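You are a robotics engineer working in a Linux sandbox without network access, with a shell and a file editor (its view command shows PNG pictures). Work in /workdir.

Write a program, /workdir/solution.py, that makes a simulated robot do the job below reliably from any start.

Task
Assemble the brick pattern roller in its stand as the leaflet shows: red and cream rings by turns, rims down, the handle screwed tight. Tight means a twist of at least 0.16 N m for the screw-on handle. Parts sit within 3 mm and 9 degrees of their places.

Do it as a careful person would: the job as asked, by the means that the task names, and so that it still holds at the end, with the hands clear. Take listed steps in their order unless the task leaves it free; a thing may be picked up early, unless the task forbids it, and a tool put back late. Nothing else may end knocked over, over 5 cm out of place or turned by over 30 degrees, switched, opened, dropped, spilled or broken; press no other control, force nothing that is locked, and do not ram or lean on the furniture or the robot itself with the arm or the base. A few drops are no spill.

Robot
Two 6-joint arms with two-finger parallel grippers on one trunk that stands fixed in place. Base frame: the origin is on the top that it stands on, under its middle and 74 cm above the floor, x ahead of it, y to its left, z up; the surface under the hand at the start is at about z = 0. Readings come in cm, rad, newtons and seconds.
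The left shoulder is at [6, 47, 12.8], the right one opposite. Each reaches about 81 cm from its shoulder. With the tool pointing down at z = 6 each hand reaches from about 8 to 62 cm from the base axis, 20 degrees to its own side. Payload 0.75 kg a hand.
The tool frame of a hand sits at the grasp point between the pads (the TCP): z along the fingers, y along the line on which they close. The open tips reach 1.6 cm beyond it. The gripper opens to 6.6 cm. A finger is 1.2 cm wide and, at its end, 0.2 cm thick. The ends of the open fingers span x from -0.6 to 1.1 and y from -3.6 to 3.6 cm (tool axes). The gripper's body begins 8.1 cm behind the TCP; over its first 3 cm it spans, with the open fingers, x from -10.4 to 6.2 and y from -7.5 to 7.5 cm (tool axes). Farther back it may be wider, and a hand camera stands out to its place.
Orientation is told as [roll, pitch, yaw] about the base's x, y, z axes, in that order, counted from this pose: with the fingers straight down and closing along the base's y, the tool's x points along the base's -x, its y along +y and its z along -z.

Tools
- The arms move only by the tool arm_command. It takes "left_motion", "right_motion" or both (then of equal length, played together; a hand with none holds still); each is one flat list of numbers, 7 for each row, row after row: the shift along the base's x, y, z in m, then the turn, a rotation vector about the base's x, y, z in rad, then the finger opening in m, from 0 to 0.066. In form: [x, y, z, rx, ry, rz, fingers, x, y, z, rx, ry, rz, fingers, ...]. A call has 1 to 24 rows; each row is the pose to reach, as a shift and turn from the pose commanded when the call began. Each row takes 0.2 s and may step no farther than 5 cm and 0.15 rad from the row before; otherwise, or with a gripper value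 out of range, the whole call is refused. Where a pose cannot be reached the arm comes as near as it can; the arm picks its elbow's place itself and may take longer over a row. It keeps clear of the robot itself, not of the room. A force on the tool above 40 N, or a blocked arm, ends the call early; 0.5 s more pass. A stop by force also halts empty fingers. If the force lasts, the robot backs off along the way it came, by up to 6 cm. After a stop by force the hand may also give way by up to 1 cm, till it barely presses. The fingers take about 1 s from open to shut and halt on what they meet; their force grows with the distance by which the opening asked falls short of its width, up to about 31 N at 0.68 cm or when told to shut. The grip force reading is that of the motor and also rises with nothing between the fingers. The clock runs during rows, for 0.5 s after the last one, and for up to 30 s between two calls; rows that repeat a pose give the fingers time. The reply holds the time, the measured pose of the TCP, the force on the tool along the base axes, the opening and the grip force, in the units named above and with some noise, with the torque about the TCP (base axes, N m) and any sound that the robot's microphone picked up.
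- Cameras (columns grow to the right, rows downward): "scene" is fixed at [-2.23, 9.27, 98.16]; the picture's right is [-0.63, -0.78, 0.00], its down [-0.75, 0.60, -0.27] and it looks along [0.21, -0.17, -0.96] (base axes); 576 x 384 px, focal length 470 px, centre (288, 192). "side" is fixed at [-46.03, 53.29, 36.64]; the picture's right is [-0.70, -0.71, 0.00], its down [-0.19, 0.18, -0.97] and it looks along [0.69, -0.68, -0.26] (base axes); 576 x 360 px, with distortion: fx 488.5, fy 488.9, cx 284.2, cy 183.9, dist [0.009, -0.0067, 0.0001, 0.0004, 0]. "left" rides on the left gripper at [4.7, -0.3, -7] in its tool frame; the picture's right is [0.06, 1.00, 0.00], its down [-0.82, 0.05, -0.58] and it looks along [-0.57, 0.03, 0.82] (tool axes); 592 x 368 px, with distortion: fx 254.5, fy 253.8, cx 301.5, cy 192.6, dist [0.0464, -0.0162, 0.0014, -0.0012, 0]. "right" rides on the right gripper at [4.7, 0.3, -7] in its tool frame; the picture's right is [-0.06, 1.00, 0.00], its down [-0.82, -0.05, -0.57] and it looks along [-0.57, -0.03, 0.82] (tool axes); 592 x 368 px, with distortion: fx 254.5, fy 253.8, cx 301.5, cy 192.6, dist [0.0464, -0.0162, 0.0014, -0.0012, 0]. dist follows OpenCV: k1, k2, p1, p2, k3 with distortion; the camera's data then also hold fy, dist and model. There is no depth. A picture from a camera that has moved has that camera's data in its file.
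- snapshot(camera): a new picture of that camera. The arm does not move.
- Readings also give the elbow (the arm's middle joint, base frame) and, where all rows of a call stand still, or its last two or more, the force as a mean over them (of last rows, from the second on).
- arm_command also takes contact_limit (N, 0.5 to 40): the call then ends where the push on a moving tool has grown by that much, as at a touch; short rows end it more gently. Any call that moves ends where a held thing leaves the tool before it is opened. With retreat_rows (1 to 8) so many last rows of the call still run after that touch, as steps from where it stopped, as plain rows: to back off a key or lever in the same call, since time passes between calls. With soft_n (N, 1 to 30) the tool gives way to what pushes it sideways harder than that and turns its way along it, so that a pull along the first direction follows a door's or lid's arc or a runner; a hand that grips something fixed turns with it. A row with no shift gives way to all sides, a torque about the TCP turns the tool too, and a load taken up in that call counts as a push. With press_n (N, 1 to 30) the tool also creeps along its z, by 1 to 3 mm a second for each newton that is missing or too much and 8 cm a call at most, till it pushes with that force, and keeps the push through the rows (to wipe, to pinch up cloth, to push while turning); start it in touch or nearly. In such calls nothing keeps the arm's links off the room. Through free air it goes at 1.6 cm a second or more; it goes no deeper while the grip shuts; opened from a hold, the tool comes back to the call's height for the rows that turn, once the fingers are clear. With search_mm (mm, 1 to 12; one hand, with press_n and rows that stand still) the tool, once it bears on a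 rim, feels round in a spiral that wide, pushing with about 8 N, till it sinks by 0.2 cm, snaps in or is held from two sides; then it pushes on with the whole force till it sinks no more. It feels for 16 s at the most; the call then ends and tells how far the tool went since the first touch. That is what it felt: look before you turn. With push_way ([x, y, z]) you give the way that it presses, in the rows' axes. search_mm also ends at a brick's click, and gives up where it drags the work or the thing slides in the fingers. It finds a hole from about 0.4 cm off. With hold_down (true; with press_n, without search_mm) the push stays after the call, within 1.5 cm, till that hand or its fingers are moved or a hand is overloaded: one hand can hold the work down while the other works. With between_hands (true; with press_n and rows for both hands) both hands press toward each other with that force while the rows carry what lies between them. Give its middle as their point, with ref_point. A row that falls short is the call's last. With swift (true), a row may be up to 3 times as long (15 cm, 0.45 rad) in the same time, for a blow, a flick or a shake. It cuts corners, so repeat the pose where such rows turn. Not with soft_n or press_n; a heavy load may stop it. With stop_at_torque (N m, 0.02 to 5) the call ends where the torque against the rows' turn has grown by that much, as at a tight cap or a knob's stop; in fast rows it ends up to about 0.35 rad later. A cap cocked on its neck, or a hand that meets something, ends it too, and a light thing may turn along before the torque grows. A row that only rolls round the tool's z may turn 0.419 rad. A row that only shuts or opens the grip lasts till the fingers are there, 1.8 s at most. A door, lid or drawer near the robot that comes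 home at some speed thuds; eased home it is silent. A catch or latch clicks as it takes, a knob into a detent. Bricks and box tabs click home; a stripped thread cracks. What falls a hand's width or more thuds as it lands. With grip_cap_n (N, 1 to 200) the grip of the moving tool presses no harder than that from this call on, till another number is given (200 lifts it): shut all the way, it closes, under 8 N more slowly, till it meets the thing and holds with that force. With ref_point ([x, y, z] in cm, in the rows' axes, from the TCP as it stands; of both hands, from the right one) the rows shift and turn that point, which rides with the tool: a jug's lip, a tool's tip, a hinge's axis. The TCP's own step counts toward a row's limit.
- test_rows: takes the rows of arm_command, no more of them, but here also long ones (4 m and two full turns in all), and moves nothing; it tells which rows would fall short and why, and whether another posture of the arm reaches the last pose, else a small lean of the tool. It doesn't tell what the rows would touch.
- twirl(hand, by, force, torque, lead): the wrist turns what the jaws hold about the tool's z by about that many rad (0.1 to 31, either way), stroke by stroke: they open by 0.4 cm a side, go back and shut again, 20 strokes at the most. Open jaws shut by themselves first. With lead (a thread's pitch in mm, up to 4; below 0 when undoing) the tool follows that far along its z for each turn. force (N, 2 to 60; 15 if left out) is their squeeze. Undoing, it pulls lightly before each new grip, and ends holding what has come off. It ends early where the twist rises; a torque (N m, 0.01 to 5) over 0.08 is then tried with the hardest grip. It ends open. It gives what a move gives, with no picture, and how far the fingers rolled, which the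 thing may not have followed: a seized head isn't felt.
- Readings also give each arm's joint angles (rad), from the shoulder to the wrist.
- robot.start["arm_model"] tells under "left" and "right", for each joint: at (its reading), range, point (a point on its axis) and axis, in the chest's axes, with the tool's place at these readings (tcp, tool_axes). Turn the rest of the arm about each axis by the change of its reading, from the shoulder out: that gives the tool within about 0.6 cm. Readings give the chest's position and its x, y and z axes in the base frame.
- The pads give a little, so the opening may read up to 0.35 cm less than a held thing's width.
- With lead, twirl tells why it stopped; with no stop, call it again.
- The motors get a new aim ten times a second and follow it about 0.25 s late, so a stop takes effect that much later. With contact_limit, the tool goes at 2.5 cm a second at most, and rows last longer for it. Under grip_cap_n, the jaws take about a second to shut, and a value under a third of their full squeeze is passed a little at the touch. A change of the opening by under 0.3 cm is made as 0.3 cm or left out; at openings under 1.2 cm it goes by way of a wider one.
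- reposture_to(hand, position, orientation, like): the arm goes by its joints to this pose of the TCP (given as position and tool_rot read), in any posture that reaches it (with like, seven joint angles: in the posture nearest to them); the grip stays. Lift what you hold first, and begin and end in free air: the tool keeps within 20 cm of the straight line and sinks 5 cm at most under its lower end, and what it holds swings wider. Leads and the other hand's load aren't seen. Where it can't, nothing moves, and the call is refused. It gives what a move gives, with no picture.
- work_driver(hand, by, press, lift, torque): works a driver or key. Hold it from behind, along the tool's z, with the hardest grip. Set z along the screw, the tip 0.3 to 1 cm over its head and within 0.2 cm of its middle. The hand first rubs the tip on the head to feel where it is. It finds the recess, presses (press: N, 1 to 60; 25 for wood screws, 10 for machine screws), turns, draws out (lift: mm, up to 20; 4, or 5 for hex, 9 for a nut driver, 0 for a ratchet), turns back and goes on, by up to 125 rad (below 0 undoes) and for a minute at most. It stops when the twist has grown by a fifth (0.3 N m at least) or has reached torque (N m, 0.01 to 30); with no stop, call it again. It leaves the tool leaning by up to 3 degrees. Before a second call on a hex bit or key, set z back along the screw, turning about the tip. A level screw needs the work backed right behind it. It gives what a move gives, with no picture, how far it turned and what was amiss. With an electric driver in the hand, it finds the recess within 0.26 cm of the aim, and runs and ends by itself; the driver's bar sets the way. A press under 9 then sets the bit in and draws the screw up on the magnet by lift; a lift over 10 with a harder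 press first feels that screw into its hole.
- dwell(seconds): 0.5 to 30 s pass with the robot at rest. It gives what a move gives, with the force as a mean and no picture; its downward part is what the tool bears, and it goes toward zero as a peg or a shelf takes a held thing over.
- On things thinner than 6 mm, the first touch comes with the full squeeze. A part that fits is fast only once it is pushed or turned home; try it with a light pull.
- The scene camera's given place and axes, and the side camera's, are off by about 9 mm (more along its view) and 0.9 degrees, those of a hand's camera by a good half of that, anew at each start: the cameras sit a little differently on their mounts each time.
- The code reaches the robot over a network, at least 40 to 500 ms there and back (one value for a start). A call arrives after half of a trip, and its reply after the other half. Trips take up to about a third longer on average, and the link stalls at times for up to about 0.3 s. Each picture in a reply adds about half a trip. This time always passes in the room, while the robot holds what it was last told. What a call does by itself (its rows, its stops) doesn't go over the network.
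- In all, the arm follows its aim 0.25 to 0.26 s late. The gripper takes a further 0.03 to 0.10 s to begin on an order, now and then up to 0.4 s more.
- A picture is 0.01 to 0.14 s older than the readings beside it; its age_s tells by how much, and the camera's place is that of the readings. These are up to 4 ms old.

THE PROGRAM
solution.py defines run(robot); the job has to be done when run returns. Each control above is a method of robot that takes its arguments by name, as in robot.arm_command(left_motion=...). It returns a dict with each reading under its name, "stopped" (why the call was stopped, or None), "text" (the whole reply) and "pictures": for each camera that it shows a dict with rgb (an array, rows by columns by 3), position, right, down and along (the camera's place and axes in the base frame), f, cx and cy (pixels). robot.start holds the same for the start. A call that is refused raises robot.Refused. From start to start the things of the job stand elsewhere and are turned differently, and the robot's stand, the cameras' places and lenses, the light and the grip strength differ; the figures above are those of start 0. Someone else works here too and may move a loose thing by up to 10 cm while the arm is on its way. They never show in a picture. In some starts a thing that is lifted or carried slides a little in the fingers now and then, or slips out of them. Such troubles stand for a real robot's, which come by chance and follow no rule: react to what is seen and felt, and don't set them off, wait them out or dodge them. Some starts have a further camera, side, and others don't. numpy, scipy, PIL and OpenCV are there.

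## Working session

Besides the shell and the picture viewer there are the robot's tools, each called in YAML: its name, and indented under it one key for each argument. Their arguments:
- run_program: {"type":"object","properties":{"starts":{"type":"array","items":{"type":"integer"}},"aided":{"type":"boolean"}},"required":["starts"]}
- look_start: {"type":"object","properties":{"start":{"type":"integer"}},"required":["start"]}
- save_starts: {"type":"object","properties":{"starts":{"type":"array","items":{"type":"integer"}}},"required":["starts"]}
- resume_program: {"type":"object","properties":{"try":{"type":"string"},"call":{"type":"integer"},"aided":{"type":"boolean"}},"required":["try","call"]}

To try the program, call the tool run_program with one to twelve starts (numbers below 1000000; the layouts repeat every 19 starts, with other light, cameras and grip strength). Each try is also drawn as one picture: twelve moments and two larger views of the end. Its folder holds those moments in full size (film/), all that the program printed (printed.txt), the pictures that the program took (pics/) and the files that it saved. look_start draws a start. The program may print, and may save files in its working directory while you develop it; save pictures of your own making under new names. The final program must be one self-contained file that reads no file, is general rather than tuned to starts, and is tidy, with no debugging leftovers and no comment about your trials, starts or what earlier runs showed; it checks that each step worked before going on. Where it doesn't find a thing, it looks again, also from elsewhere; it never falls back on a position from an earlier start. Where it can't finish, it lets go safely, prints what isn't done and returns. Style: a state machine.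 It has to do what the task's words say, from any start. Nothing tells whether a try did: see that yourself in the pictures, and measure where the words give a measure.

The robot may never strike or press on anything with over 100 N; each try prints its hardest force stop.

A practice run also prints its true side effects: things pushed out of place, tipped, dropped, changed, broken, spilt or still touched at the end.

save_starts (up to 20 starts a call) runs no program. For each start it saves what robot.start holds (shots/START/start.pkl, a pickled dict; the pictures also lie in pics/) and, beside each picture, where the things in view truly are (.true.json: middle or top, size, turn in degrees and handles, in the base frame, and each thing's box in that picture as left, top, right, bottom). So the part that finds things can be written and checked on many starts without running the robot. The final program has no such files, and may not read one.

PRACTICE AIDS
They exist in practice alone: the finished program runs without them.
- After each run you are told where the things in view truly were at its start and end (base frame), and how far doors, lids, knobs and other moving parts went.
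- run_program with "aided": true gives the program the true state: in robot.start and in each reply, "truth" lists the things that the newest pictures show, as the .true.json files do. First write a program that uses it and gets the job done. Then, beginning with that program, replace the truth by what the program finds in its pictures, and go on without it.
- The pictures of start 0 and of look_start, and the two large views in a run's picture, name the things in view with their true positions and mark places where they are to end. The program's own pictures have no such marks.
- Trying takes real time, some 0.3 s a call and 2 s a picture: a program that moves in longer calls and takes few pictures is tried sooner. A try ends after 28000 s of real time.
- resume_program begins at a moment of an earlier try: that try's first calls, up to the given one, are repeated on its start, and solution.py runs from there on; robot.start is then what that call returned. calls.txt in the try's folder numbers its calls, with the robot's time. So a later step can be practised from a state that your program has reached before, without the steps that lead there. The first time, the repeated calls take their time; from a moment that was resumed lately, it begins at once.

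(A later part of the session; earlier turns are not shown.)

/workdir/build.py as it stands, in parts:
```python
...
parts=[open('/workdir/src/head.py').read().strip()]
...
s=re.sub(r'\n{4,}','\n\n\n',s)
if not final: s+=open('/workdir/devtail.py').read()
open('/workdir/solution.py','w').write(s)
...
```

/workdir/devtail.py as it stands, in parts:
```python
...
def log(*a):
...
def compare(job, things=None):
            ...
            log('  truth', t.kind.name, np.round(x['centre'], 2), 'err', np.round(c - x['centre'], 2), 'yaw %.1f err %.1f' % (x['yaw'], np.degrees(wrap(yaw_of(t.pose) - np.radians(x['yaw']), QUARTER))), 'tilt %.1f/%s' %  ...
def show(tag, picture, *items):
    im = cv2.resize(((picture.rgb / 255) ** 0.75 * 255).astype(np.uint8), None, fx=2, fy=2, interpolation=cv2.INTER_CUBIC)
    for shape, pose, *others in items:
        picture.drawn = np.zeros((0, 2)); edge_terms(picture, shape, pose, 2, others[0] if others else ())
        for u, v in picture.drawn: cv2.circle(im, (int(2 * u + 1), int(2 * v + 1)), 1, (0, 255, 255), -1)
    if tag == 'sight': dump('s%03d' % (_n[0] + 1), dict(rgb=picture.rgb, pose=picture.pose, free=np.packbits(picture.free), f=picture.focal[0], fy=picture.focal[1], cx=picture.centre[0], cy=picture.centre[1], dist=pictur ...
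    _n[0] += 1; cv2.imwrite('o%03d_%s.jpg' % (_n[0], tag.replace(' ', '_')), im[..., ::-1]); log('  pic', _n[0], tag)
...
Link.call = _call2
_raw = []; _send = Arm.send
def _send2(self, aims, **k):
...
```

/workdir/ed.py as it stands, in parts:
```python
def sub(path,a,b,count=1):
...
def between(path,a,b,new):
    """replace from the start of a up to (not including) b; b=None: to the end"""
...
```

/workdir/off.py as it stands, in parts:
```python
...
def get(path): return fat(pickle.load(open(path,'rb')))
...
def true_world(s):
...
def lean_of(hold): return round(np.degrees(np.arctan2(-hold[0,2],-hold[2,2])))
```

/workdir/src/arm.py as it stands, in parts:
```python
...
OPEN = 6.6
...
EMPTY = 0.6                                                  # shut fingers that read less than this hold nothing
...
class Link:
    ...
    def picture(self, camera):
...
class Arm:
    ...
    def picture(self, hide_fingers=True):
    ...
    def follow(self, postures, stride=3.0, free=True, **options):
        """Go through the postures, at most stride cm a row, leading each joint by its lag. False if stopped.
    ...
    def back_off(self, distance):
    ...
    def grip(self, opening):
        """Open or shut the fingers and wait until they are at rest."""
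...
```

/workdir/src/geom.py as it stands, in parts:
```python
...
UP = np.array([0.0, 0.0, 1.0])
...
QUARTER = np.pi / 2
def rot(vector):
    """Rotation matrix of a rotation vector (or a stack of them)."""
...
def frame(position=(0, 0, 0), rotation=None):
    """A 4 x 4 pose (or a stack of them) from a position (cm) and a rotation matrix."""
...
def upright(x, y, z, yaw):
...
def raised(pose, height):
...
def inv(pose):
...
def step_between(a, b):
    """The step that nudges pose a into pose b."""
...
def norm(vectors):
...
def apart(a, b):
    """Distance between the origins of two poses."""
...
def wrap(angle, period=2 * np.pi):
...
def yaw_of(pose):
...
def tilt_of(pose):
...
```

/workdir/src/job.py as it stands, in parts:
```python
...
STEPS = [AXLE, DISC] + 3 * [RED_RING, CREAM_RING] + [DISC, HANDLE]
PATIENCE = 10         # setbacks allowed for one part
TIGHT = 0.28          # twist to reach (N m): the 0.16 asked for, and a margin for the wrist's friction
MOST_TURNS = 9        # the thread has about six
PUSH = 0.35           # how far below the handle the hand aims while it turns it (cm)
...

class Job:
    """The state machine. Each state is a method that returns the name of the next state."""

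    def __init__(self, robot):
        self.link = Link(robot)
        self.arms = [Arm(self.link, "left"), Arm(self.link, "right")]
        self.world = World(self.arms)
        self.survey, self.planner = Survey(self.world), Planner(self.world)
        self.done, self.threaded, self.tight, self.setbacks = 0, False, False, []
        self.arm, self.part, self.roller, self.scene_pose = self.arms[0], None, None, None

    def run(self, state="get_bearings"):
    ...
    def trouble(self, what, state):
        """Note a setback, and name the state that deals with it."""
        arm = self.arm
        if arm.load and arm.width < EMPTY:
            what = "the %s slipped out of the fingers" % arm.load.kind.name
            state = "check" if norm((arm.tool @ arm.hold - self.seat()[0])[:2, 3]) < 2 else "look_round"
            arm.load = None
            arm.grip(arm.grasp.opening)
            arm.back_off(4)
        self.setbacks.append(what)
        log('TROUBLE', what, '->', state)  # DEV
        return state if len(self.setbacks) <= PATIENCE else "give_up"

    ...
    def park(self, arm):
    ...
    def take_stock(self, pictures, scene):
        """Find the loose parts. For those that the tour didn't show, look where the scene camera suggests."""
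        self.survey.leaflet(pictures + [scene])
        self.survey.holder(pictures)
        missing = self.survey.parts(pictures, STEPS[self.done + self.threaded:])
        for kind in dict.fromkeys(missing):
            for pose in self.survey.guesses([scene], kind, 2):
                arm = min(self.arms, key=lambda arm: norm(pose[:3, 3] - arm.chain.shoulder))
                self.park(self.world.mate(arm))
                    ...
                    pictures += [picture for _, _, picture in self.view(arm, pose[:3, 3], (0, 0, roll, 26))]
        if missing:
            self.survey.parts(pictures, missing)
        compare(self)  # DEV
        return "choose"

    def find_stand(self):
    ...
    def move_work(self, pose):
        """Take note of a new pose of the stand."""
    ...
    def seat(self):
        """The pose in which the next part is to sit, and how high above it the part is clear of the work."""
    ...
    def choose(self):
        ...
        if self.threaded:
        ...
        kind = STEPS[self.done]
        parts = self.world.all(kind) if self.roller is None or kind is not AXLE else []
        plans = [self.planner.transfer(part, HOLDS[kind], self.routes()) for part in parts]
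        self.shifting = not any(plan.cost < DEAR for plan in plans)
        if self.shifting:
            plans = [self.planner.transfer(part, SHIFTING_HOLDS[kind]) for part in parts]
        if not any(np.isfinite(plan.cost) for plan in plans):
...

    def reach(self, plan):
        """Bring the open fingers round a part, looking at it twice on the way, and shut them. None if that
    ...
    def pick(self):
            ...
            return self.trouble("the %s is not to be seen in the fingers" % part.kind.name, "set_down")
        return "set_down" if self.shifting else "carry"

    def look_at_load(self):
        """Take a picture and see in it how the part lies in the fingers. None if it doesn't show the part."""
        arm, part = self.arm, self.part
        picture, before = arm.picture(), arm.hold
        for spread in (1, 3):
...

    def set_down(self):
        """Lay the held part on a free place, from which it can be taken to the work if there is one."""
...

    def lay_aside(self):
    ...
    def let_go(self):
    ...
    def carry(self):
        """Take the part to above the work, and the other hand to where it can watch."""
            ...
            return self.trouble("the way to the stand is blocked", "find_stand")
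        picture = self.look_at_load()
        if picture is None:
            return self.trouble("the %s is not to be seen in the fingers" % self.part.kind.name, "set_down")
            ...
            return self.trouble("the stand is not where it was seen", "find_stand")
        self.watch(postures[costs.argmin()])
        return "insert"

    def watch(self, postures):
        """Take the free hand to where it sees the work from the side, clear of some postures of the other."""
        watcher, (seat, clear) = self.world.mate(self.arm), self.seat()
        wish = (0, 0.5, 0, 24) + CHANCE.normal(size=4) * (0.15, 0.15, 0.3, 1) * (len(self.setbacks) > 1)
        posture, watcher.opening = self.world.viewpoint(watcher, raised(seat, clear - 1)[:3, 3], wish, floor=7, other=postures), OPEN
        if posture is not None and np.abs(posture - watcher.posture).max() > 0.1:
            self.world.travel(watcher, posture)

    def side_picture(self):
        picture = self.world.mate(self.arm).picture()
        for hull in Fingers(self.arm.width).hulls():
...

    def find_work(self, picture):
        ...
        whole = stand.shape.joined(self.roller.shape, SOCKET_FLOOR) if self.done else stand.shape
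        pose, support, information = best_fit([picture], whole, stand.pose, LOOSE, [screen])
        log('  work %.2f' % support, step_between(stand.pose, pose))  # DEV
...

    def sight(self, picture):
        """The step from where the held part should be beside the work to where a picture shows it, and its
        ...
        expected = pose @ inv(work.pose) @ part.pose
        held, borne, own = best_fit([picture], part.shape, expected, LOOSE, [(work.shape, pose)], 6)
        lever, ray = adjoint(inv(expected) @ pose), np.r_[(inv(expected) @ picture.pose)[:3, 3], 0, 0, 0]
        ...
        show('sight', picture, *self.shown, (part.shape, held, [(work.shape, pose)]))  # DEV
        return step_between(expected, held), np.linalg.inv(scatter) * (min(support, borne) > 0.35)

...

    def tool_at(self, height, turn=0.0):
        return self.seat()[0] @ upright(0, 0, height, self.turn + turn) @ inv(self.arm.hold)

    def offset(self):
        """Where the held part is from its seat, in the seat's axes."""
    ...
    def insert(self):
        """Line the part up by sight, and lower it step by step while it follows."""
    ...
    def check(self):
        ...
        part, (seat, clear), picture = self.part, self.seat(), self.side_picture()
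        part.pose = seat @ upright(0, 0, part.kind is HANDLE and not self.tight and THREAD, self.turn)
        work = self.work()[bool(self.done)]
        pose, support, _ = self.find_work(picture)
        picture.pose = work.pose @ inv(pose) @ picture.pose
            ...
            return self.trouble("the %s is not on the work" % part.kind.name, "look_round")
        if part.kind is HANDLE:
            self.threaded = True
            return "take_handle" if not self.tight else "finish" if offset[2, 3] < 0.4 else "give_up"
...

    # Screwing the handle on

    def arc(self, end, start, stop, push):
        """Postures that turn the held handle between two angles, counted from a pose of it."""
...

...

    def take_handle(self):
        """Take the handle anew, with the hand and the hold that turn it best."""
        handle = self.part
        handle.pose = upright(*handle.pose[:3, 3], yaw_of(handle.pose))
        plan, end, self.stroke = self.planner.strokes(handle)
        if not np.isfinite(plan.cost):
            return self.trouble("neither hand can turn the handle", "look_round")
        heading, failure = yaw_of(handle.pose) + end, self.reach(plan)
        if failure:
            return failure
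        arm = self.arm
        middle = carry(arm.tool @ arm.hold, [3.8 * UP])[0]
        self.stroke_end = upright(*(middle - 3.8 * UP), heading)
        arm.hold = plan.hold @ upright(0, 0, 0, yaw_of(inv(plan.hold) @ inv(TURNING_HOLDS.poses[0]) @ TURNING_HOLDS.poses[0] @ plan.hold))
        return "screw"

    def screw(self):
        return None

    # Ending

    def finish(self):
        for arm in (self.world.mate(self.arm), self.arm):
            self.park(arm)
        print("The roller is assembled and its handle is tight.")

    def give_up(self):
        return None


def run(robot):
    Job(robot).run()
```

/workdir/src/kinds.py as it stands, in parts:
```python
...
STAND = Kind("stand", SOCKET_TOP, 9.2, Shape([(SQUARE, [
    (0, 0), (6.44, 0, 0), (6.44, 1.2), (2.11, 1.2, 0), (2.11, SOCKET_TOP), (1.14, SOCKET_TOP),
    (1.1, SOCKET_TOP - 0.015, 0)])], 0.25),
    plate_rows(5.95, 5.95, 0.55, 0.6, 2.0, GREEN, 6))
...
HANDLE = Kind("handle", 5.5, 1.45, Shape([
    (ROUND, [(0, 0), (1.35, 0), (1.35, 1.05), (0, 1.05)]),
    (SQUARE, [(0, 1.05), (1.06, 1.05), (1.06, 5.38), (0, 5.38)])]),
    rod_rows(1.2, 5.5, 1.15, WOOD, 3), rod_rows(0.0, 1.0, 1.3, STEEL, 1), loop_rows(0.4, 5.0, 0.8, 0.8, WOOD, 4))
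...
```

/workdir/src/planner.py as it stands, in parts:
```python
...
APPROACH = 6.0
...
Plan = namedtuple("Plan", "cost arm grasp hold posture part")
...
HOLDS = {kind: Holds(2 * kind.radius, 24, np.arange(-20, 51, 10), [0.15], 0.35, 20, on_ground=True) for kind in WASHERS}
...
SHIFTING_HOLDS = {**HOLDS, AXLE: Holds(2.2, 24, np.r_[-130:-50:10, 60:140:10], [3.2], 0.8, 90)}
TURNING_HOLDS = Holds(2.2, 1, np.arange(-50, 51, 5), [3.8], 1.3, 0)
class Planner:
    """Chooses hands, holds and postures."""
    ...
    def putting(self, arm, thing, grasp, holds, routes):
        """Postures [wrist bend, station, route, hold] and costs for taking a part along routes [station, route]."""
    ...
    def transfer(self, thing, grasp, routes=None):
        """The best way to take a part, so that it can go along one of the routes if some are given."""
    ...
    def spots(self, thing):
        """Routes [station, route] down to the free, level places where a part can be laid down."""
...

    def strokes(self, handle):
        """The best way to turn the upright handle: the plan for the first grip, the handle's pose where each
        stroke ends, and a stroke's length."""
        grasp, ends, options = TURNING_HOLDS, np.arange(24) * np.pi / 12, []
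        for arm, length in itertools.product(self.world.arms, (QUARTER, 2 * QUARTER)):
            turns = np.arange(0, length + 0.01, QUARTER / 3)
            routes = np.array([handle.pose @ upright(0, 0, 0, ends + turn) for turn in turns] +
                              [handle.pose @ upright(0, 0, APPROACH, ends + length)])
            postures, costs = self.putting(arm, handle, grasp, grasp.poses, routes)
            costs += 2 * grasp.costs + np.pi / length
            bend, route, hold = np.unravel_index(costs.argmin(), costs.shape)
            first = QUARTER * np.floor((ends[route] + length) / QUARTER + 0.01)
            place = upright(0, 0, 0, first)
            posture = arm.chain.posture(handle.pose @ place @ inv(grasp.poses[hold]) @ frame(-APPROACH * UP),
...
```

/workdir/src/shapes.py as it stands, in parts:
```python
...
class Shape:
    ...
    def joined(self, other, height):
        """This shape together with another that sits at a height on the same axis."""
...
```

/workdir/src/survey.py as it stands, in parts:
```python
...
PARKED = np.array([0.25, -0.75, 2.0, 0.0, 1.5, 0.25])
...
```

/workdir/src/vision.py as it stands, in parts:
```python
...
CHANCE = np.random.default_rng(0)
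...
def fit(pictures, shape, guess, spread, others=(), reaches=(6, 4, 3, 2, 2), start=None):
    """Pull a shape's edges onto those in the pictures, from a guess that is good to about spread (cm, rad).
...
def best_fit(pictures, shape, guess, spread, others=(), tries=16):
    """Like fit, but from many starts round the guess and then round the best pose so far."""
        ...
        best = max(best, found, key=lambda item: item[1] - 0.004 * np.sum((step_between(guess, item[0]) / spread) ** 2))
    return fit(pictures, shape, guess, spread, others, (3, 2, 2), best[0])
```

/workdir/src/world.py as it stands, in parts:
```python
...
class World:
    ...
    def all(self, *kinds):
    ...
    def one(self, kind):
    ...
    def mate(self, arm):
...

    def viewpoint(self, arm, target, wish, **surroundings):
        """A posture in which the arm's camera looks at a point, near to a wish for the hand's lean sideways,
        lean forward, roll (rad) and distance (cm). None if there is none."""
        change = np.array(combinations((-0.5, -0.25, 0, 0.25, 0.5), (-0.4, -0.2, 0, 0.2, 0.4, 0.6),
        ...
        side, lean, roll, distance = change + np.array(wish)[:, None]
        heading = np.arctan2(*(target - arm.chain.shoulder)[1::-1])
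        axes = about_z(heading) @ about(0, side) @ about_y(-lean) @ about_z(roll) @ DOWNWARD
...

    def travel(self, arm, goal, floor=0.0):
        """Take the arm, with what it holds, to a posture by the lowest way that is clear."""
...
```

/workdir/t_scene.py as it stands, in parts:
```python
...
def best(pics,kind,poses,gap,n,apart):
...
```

```bash
cd /workdir; python - <<'E'
from ed import *
sub('src/vision.py','''    return fit(pictures, shape, guess, spread, others, (3, 2, 2), best[0])
''','''    return fit(pictures, shape, guess, spread, others, (3, 2, 2), best[0])


def seek(pictures, shape, guess, spread, others=()):
    """Like best_fit, and if that finds little, once more and farther out."""
    near = best_fit(pictures, shape, guess, spread, others, 10)
    if near[1] > 0.55:
        return near
    far = best_fit(pictures, shape, guess, 3 * spread, others, 30)
    return far if far[1] > near[1] + 0.1 else near
''')
sub('src/world.py','def viewpoint(self, arm, target, wish, **surroundings):','def viewpoint(self, arm, target, wish, round_by=0.0, **surroundings):')
sub('src/world.py','''lean forward, roll (rad) and distance (cm). None if there is none."""''','''lean forward, roll (rad) and distance (cm). round_by takes the hand round the point, away from the trunk.
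        None if there is no such posture."""''')
sub('src/world.py','heading = np.arctan2(*(target - arm.chain.shoulder)[1::-1])','heading = np.arctan2(*(target - arm.chain.shoulder)[1::-1]) - round_by * np.sign(arm.chain.shoulder[1])')
between('src/planner.py','    def strokes(self',None,'''    def strokes(self, handle):
        """The best way to turn the handle: a plan, the handle's yaw at which a stroke ends, and a stroke's length."""
        grasp, ends, options = TURNING_HOLDS, np.arange(24) * np.pi / 12, []
        for arm, length in itertools.product(self.world.arms, (QUARTER, 2 * QUARTER)):
            stations = [(0, turn) for turn in np.arange(0, length + 0.01, QUARTER / 3)] + [(APPROACH, length)]
            routes = np.array([raised(upright(*handle.pose[:3, 3], ends + turn), height) for height, turn in stations])
            postures, costs = self.putting(arm, handle, grasp, grasp.poses, routes)
            costs += 2 * grasp.costs + np.pi / length
            bend, route, hold = np.unravel_index(costs.argmin(), costs.shape)
            plan = Plan(costs.min(), arm, grasp, grasp.poses[hold], postures[bend, -1, route, hold], handle)
            options.append((plan, ends[route], length))
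        return min(options, key=lambda option: option[0].cost)
''')
J='src/job.py'
sub(J,'''TIGHT = 0.28 ''','''DEAR = 12             # a plan that costs more is too cramped: the part is first laid down elsewhere
LOOSE = np.array((0.4, 0.4, 0.4, 0.02, 0.02, 0.03))
THREAD = 0.55         # how high above its seat the handle rests on the stud (cm)
FIRST_TURN = 0.8      # how far it is turned before the hand first lets go (rad)
TIGHT = 0.28 ''')
sub(J,'''        self.done, self.threaded, self.tight, self.setbacks = 0, False, False, []
        self.arm, self.part, self.roller, self.scene_pose = self.arms[0], None, None, None
''','''        self.done, self.released, self.threaded, self.tight, self.setbacks = 0, False, False, False, []
        self.arm, self.plan, self.shifting, self.part, self.turn = self.arms[0], None, False, None, 0.0
        self.roller = self.scene_pose = self.stroke_end = self.stroke = None
''')
sub(J,'''            state = "check" if norm((arm.tool @ arm.hold - self.seat()[0])[:2, 3]) < 2 else "look_round"
            arm.load = None
            arm.grip(arm.grasp.opening)
            arm.back_off(4)
''','''            state = "check" if norm((arm.tool @ arm.hold - self.seat()[0])[:2, 3]) < 2 else "look_round"
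            self.let_go()
''')
sub(J,'''        if missing:
            self.survey.parts(pictures, missing)
        compare(self)  # DEV
        return "choose"
''','''        missing = self.survey.parts(pictures, missing)
        compare(self)  # DEV
        return "check" if self.released and STEPS[self.done] in missing else "choose"
''')
between(J,'        parts = self.world.all(kind) if','        if self.shifting:\n','''        parts = self.world.all(kind)
        plans = [self.planner.transfer(part, HOLDS[kind], self.routes()) for part in parts]
        self.released, self.shifting = False, not any(plan.cost < (np.inf if self.setbacks else DEAR) for plan in plans)
''')
sub(J,'''        return "set_down" if self.shifting else "carry"''','''        return self.trouble("the %s lay awkwardly" % part.kind.name, "set_down") if self.shifting else "carry"''')
between(J,'        picture, before = arm.picture(), arm.hold','    def set_down','''        picture = arm.picture()
        pose, support, _ = seek([picture], part.shape, arm.tool @ arm.hold, np.repeat((0.2, 0.05), 3))
        log('in hand %.2f' % support, step_between(arm.hold, inv(arm.tool) @ pose), 'width', arm.width)  # DEV
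        if support < 0.5: show('hand', picture, (part.shape, pose))  # DEV
        if support < 0.3 or arm.width < EMPTY:
            return None
        part.pose, arm.hold = pose, inv(arm.tool) @ pose
        return picture

''')
between(J,'        picture = self.look_at_load()\n        if picture is None:','    def side_picture','''        self.watch(postures[costs.argmin()])
        return "insert"

    def watch(self, postures, round_by=0.0):
        """Take the free hand to where it sees the work from the side, clear of some postures of the other."""
        watcher, (seat, clear) = self.world.mate(self.arm), self.seat()
        wish = (0, 0.5, 0, 24) + CHANCE.normal(size=4) * (0.15, 0.15, 0.3, 1) * (len(self.setbacks) > 1)
        posture = self.world.viewpoint(watcher, raised(seat, clear - 1)[:3, 3], wish, round_by, floor=7, other=postures)
        watcher.opening, self.watched_from = OPEN, round_by
        if posture is not None and np.abs(posture - watcher.posture).max() > 0.1:
            self.world.travel(watcher, posture)

''')
sub(J,'self.roller = self.scene_pose =','self.roller = self.watched_from = self.scene_pose =')
sub(J,'pose, support, information = best_fit([picture], whole, stand.pose, LOOSE, [screen])','pose, support, information = seek([picture], whole, stand.pose, LOOSE, [screen])')
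sub(J,'held, borne, own = best_fit([picture], part.shape, expected, LOOSE, [(work.shape, pose)], 6)','held, borne, own = seek([picture], part.shape, expected, LOOSE, [(work.shape, pose)])')
between(J,'        return step_between(expected, held), np.linalg.inv(scatter)','    def tool_at','''        return step_between(expected, held), np.linalg.inv(scatter) * (support > 0.45 and borne > 0.35)

    def sight_work(self):
        """Place the work anew by how both hands' cameras show it beside the held part; where that leaves doubt,
        the free hand also looks from another side. False if they don't show it."""
        arm, part, own = self.arm, self.part, self.look_at_load()
        if own is None:
            return False
        sights = [self.sight(own), self.sight(self.side_picture())]
        if fuse(sights)[1] > 0.13:
            self.watch([arm.posture, arm.chain.posture(self.tool_at(0), arm.posture)], 0.9 - self.watched_from)
            sights.append(self.sight(self.side_picture()))
        step, doubt = fuse(sights)
        if doubt > 1 or arm.width < EMPTY:
            return False
        self.move_work(frame(-part.pose[:3, :3] @ step[:3]) @ self.world.one(STAND).pose)
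        arm.hold = arm.hold @ frame(rotation=rot(step[3:]))
        log('fused', step, '%.2f' % doubt, 'offset', self.offset()); compare(self, [part, self.work()[-1]])  # DEV
        return True

''')
sub(J,'''class Job:''','''def fuse(sights):
    """The best step from several measured ones with their information, and its doubt sideways (cm)."""
    scatter = np.linalg.inv(sum(information for _, information in sights) + 0.01 * np.eye(6))
    return scatter @ sum(information @ step for step, information in sights), np.sqrt(np.trace(scatter[:2, :2]))


class Job:''')
sub(J,'''        part.pose = seat @ upright(0, 0, part.kind is HANDLE and not self.tight and THREAD, self.turn)
        work = self.work()[bool(self.done)]
''','''        work, part.pose, self.released = self.work()[bool(self.done)], seat @ upright(0, 0, 0, self.turn), True
''')
between(J,'        if part.kind is HANDLE:\n            self.threaded','    # Screwing','''        self.released = False
        self.world.things = [thing for thing in self.world.things if thing is not part] + [part]
        if part.kind is HANDLE:
            self.threaded = True
            return "take_handle" if not self.tight else "finish" if offset[2, 3] < 0.4 else "give_up"
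        if offset[2, 3] > 0.4 or tilt_of(offset) > 0.15:
            self.plan, self.shifting = self.planner.transfer(part, HOLDS[part.kind], self.routes()), False
            return self.trouble("the %s is stuck on its way" % part.kind.name, "pick" if self.plan.arm else "check")
        part.pose = seat
        if self.done:
            self.roller.shape = self.roller.shape.joined(part.shape, (inv(self.roller.pose) @ seat)[2, 3])
            self.world.things.remove(part)
        else:
            self.roller = part
        self.done, self.setbacks = self.done + 1, []
        return "choose"

''')
between(J,'    def take_handle(self)','def run(robot)','''    def take_handle(self):
        """Take the handle anew, with the hand and the hold that turn it best."""
        handle = self.part
        plan, end, self.stroke = self.planner.strokes(handle)
        if not np.isfinite(plan.cost):
            return self.trouble("neither hand can turn the handle", "look_round")
        handle.pose = upright(*handle.pose[:3, 3], end + self.stroke - (end + self.stroke - yaw_of(handle.pose)) % QUARTER)
        first = plan.arm.chain.posture(handle.pose @ inv(plan.hold) @ frame(-APPROACH * UP), plan.posture)
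        failure = self.reach(plan._replace(posture=first))
        if failure:
            return failure
        middle = handle.kind.height / 2 * UP
        self.arm.hold, self.stroke_end = plan.hold, upright(*(carry(handle.pose, [middle])[0] - middle), end)
        return "screw"

    def angle(self):
        """How much of a stroke is left."""
        return self.stroke / 2 + wrap(yaw_of(inv(self.stroke_end) @ self.arm.tool @ self.arm.hold) - self.stroke / 2)

    def screw(self):
        """Turn the handle stroke by stroke, and in small steps once the twist rises, till it is tight."""
        arm, angle, turned, small_steps, idle = self.arm, self.angle(), 0.0, 0, [0.0]
        while turned < 2 * np.pi * MOST_TURNS and small_steps < 14 and not self.tight:
            if angle < 0.03:
                arm.grip(arm.grasp.opening)
                arm.follow(self.arc(self.stroke_end, angle, self.stroke, 0))
                arm.grip(0)
                angle = self.stroke
                if abs(arm.width + 0.1 - arm.grasp.width) > 0.35:
                    break
            goal = max(0, angle - (0.07 if small_steps else QUARTER))
            limit = {} if small_steps else {"stop_at_torque": 0.2}
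            free = arm.follow(self.arc(self.stroke_end, angle, goal, PUSH), free=False, **limit)
            goal = goal if free else self.angle()
            turned, angle, twist = turned + angle - goal, goal, arm.twist / arm.hold[2, 2]
            rise = twist - np.median(idle)
            small_steps, self.tight = (small_steps + 1) * (not free or rise > 0.1), rise > TIGHT
            idle += [twist] * (not small_steps)
            log('stroke %.2f turns %.2f' % (angle, turned / 2 / np.pi), free, 'twist %.3f rise %.3f' % (twist, rise), step_between(self.stroke_end @ upright(0, 0, 0, angle), arm.tool @ arm.hold), arm.width, self.link.readings[arm.side + '_wrist_force']); truths(self)  # DEV
        self.let_go()
        self.turn = yaw_of(inv(self.seat()[0]) @ self.stroke_end) + angle
        return "check" if self.tight else self.trouble("the handle did not come tight", "check")

    # Ending

    def finish(self):
        for arm in (self.arm, self.world.mate(self.arm)):
            self.park(arm)
        print("The roller is assembled, and its handle is tight.")

    def give_up(self):
        """Let go safely, and tell what is not done."""
        arm = self.arm
        if arm.load and not self.lay_aside() and self.world.travel(arm, self.plan.posture):
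            arm.back_off(-APPROACH)
        if not arm.opening:
            self.let_go()
        for arm in (arm, self.world.mate(arm)):
            self.park(arm)
        left = ["put on the " + kind.name for kind in STEPS[self.done + self.threaded:]] + ["screw the handle tight"]
        print("Stopped: %s. Not done: %s." % ((self.setbacks or ["the handle is not seated"])[-1], ", ".join(left)))


''')
sub('devtail.py','def show(tag','''def truths(job):
    T = job.link.readings.get('truth') or []
    if T: log('  T', [(x['centre'], x['yaw'], x['tilt']) for x in T if any(k in x['name'] for k in ('handle', 'roller stand', 'roller axle'))])
def show(tag''')
sub('devtail.py',"_raw = []; _send","_raw = []; _send")
E
cat > t5.py <<'E'
from off import *
import time, job as J
J.checkpoint=lambda *a:0
for s in map(int,sys.argv[1:]) if sys.argv[1:] else range(19):
    arms,W=true_world(s); j=J.Job.__new__(J.Job); j.world,j.arms,j.planner,j.done,j.roller=W,arms,Planner(W),0,None; P=j.planner; out=[]; t0=time.time()
    for a in arms: a.link.readings[a.side+'_joint angles']=np.insert(PARKED,2,0)
    for kind in STEPS:
        p=min([P.transfer(t,HOLDS[kind],j.routes()) for t in W.all(kind)],key=lambda p:p.cost); th=p.part or W.one(kind)
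        out.append('%s %s%d %.1f'%(kind.name[:1],p.arm.side[0].upper(),lean_of(p.hold),p.cost) if p.arm else kind.name+' NONE')
        if p.cost>12:
            p=P.transfer(th,SHIFTING_HOLDS[kind]); out.append('SHIFT %s%d %.1f'%(p.arm.side[0].upper(),lean_of(p.hold),p.cost) if p.arm else 'SHIFT NONE')
            if p.arm:
                a=p.arm; a.load,a.grasp,a.hold=th,p.grasp,p.hold@upright(0,0,0,wrap(np.arctan2(p.hold[1,1],p.hold[1,0]),QUARTER)); routes=P.spots(th); costs,_=P.route(a,routes); costs+=.05*apart(routes[1],th.pose); o=[]
                for r in CHANCE.permutation(np.flatnonzero(costs<costs.min()+4))[:80]:
                    th.pose=routes[1,r]; q=P.transfer(th,HOLDS[kind],j.routes()); o.append((costs[r]+min(q.cost,100),r,q.cost,q.arm and lean_of(q.hold)))
                b=min(o); out.append('%d/%d/%d -> %s %s %.1f %s'%(sum(x[2]<12 for x in o),np.isfinite(costs).sum(),len(costs),np.round(routes[1,b[1]][:2,3]),np.round(routes[1,b[1]][:2,2],1),b[2],b[3])); a.load=None
        th.pose=j.seat()[0]
        if kind is HANDLE:
            p,e,l=P.strokes(th); out.append('turn %s%d %.1f len %.1f'%(p.arm.side[0].upper(),lean_of(p.hold),p.cost,l))
        elif j.done: j.roller.shape=j.roller.shape.joined(th.shape,(inv(j.roller.pose)@th.pose)[2,3]); W.things.remove(th)
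        else: j.roller=th
        j.done+=1
    print(s,W.one(STAND).pose[:2,3],' | '.join(out),'%.1fs'%(time.time()-t0))
E
python build.py; OMP_NUM_THREADS=1 python t5.py
```

```text
1824 lines
0 [17.3 -2.1] a R20 5.0 | e R20 4.7 | r L20 4.7 | c R30 4.8 | r L20 5.2 | c L30 5.1 | r L30 5.4 | c L20 5.2 | e R20 5.0 | h R15 4.2 | turn R0 3.2 len 3.1 0.8s
1 [17.5 -2. ] axle NONE | SHIFT R110 5.5 | 73/147/2040 -> [ 37. -24.] [ 0.5 -0.9] 4.9 55 | e R20 4.6 | r L20 5.5 | c L20 4.3 | r L20 5.1 | c L20 4.4 | r L30 5.3 | c L20 5.1 | e R20 4.9 | h R15 4.1 | turn R0 3.1 len 3.1 3.5s
2 [28.5 -9.1] a R20 4.5 | e R20 4.2 | r L30 4.3 | c R20 3.8 | r R20 4.2 | c R30 4.0 | r L30 4.4 | c L30 4.7 | e R20 4.5 | h R10 2.7 | turn R0 1.3 len 3.1 1.1s
3 [14.4  3.8] a L50 7.4 | e L30 5.4 | r L30 4.9 | c L20 3.8 | r L30 5.4 | c L30 5.3 | r L30 5.9 | c L30 5.3 | e R40 6.7 | h R30 6.0 | turn L-10 5.3 len 1.6 0.6s
4 [21.4 -8.2] a R65 5.8 | e R20 3.4 | r L30 5.4 | c R20 3.9 | r L30 5.1 | c R30 3.8 | r L30 5.1 | c R20 4.3 | e R20 4.5 | h R10 2.8 | turn R0 1.4 len 3.1 1.0s
5 [22.1 -2.8] a R60 5.2 | e R20 4.1 | r L20 4.4 | c L20 4.3 | r L20 4.5 | c L20 4.4 | r L20 4.5 | c L20 4.4 | e R20 4.6 | h R10 2.9 | turn R0 1.9 len 3.1 1.0s
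6 [17.4 -5.5] a R60 5.2 | e R20 4.2 | r L30 4.9 | c R30 3.7 | r L40 5.4 | c L30 5.2 | r L40 5.4 | c L30 5.2 | e R20 4.7 | h R15 3.8 | turn R0 2.9 len 3.1 0.7s
7 [22.2  3. ] a R25 4.5 | e R20 4.3 | r L20 4.0 | c L20 3.0 | r L20 3.8 | c L20 4.2 | r L20 4.4 | c L20 4.4 | e R20 4.7 | h R15 3.8 | turn L0 1.8 len 3.1 1.1s
8 [21.6 -2.1] axle NONE | SHIFT R90 1.7 | 77/169/2252 -> [ 36. -39.] [0.9 0.5] 6.0 65 | e R20 4.2 | r L20 4.7 | c L20 4.4 | r L20 4.6 | c L20 4.5 | r L20 4.6 | c L20 4.5 | e R20 4.7 | h R10 2.9 | turn R0 2.2 len 3.1 3.8s
9 [27.1 -4. ] a R20 4.4 | e R20 3.9 | r L20 4.3 | c L20 3.3 | r L20 4.4 | c L20 3.9 | r L20 4.4 | c R20 4.0 | e R20 4.6 | h R10 2.7 | turn R0 1.6 len 3.1 1.3s
10 [16.6  0.9] a R25 5.1 | e L30 4.8 | r L20 5.5 | c L20 4.3 | r L20 5.1 | c L20 4.8 | r L30 5.1 | c L20 5.1 | e R30 5.5 | h R20 4.9 | turn L-5 4.6 len 1.6 0.8s
11 [17.5 -3.8] a R90 9.2 | e R20 4.6 | r L20 5.4 | c R30 4.5 | r L30 5.3 | c L20 4.5 | r L30 5.2 | c R30 5.2 | e R20 4.8 | h R15 3.9 | turn R0 3.0 len 3.1 0.7s
12 [23.  -9.5] a R65 5.8 | e R20 4.2 | r L30 5.3 | c R20 3.3 | r L30 5.1 | c R20 4.2 | r L30 5.0 | c L30 4.7 | e R20 4.5 | h R10 2.7 | turn R0 1.3 len 3.1 1.0s
13 [18.2 -4.8] axle NONE | SHIFT R100 2.7 | 72/142/1984 -> [ 37. -32.] [ 0.5 -0.9] 4.8 55 | e R20 4.5 | r L20 4.8 | c L20 4.3 | r L30 5.2 | c R30 4.5 | r L30 5.1 | c R20 4.8 | e R20 4.8 | h R15 3.6 | turn R0 2.7 len 3.1 3.9s
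14 [16.1 -3.1] a R25 5.1 | e R20 4.5 | r L30 5.6 | c R30 3.8 | r L30 5.2 | c L30 5.3 | r L30 5.3 | c L30 5.3 | e R20 5.2 | h R20 4.5 | turn R-5 4.5 len 1.6 0.8s
15 [15.6 -0.6] a R60 5.3 | e R30 5.1 | r L30 5.6 | c L30 4.5 | r L30 5.3 | c L30 4.6 | r L30 5.3 | c L30 5.2 | e R30 5.5 | h R20 4.8 | turn L-10 5.3 len 1.6 0.7s
16 [15.6  2. ] a R75 8.4 | e L30 4.8 | r L30 4.9 | c L20 4.2 | r L20 5.3 | c L30 4.9 | r L30 5.2 | c L20 5.2 | e R30 5.9 | h R15 5.2 | turn L-5 4.9 len 1.6 0.7s
17 [17.4 -4.2] a R60 5.2 | e R20 4.5 | r L30 4.8 | c L30 4.5 | r L30 5.2 | c R20 4.6 | r L30 5.2 | c L30 5.2 | e R20 4.9 | h R15 3.9 | turn R0 3.0 len 3.1 0.7s
18 [16.7  2.2] a R30 6.2 | e L30 4.6 | r L20 4.5 | c L20 3.8 | r L20 4.3 | c L20 4.2 | r L20 4.9 | c L20 4.8 | e L30 5.2 | h R15 4.9 | turn L0 4.4 len 1.6 0.9s
```

```bash
cd /workdir; ls; wc -l src/*.py
```

```text
__pycache__
build.py
cal_an.py
cal_an2.py
cal_run.py
calib_dev.py
col.py
dev.py
devtail.py
dims.py
ed.py
fing.py
fing2.py
hdim.py
kin.py
m.py
models_dev.py
mont.py
off.py
ov.py
patch.py
pics
probe_an.py
probe_an2.py
resume.txt
ringdim.py
runs
shots
solution.py
src
src_bak5
start0
t1.py
t10.py
t11.py
t2.py
t3.py
t4.py
t5.py
t6.py
t7.py
t8.py
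t9.py
t_fing.py
t_scene.py
t_scene2.py
v
  214 src/arm.py
  124 src/geom.py
    1 src/head.py
  500 src/job.py
   50 src/kinds.py
   56 src/kinematics.py
  102 src/planner.py
  118 src/shapes.py
  234 src/survey.py
  206 src/vision.py
  144 src/world.py
 1749 total
```

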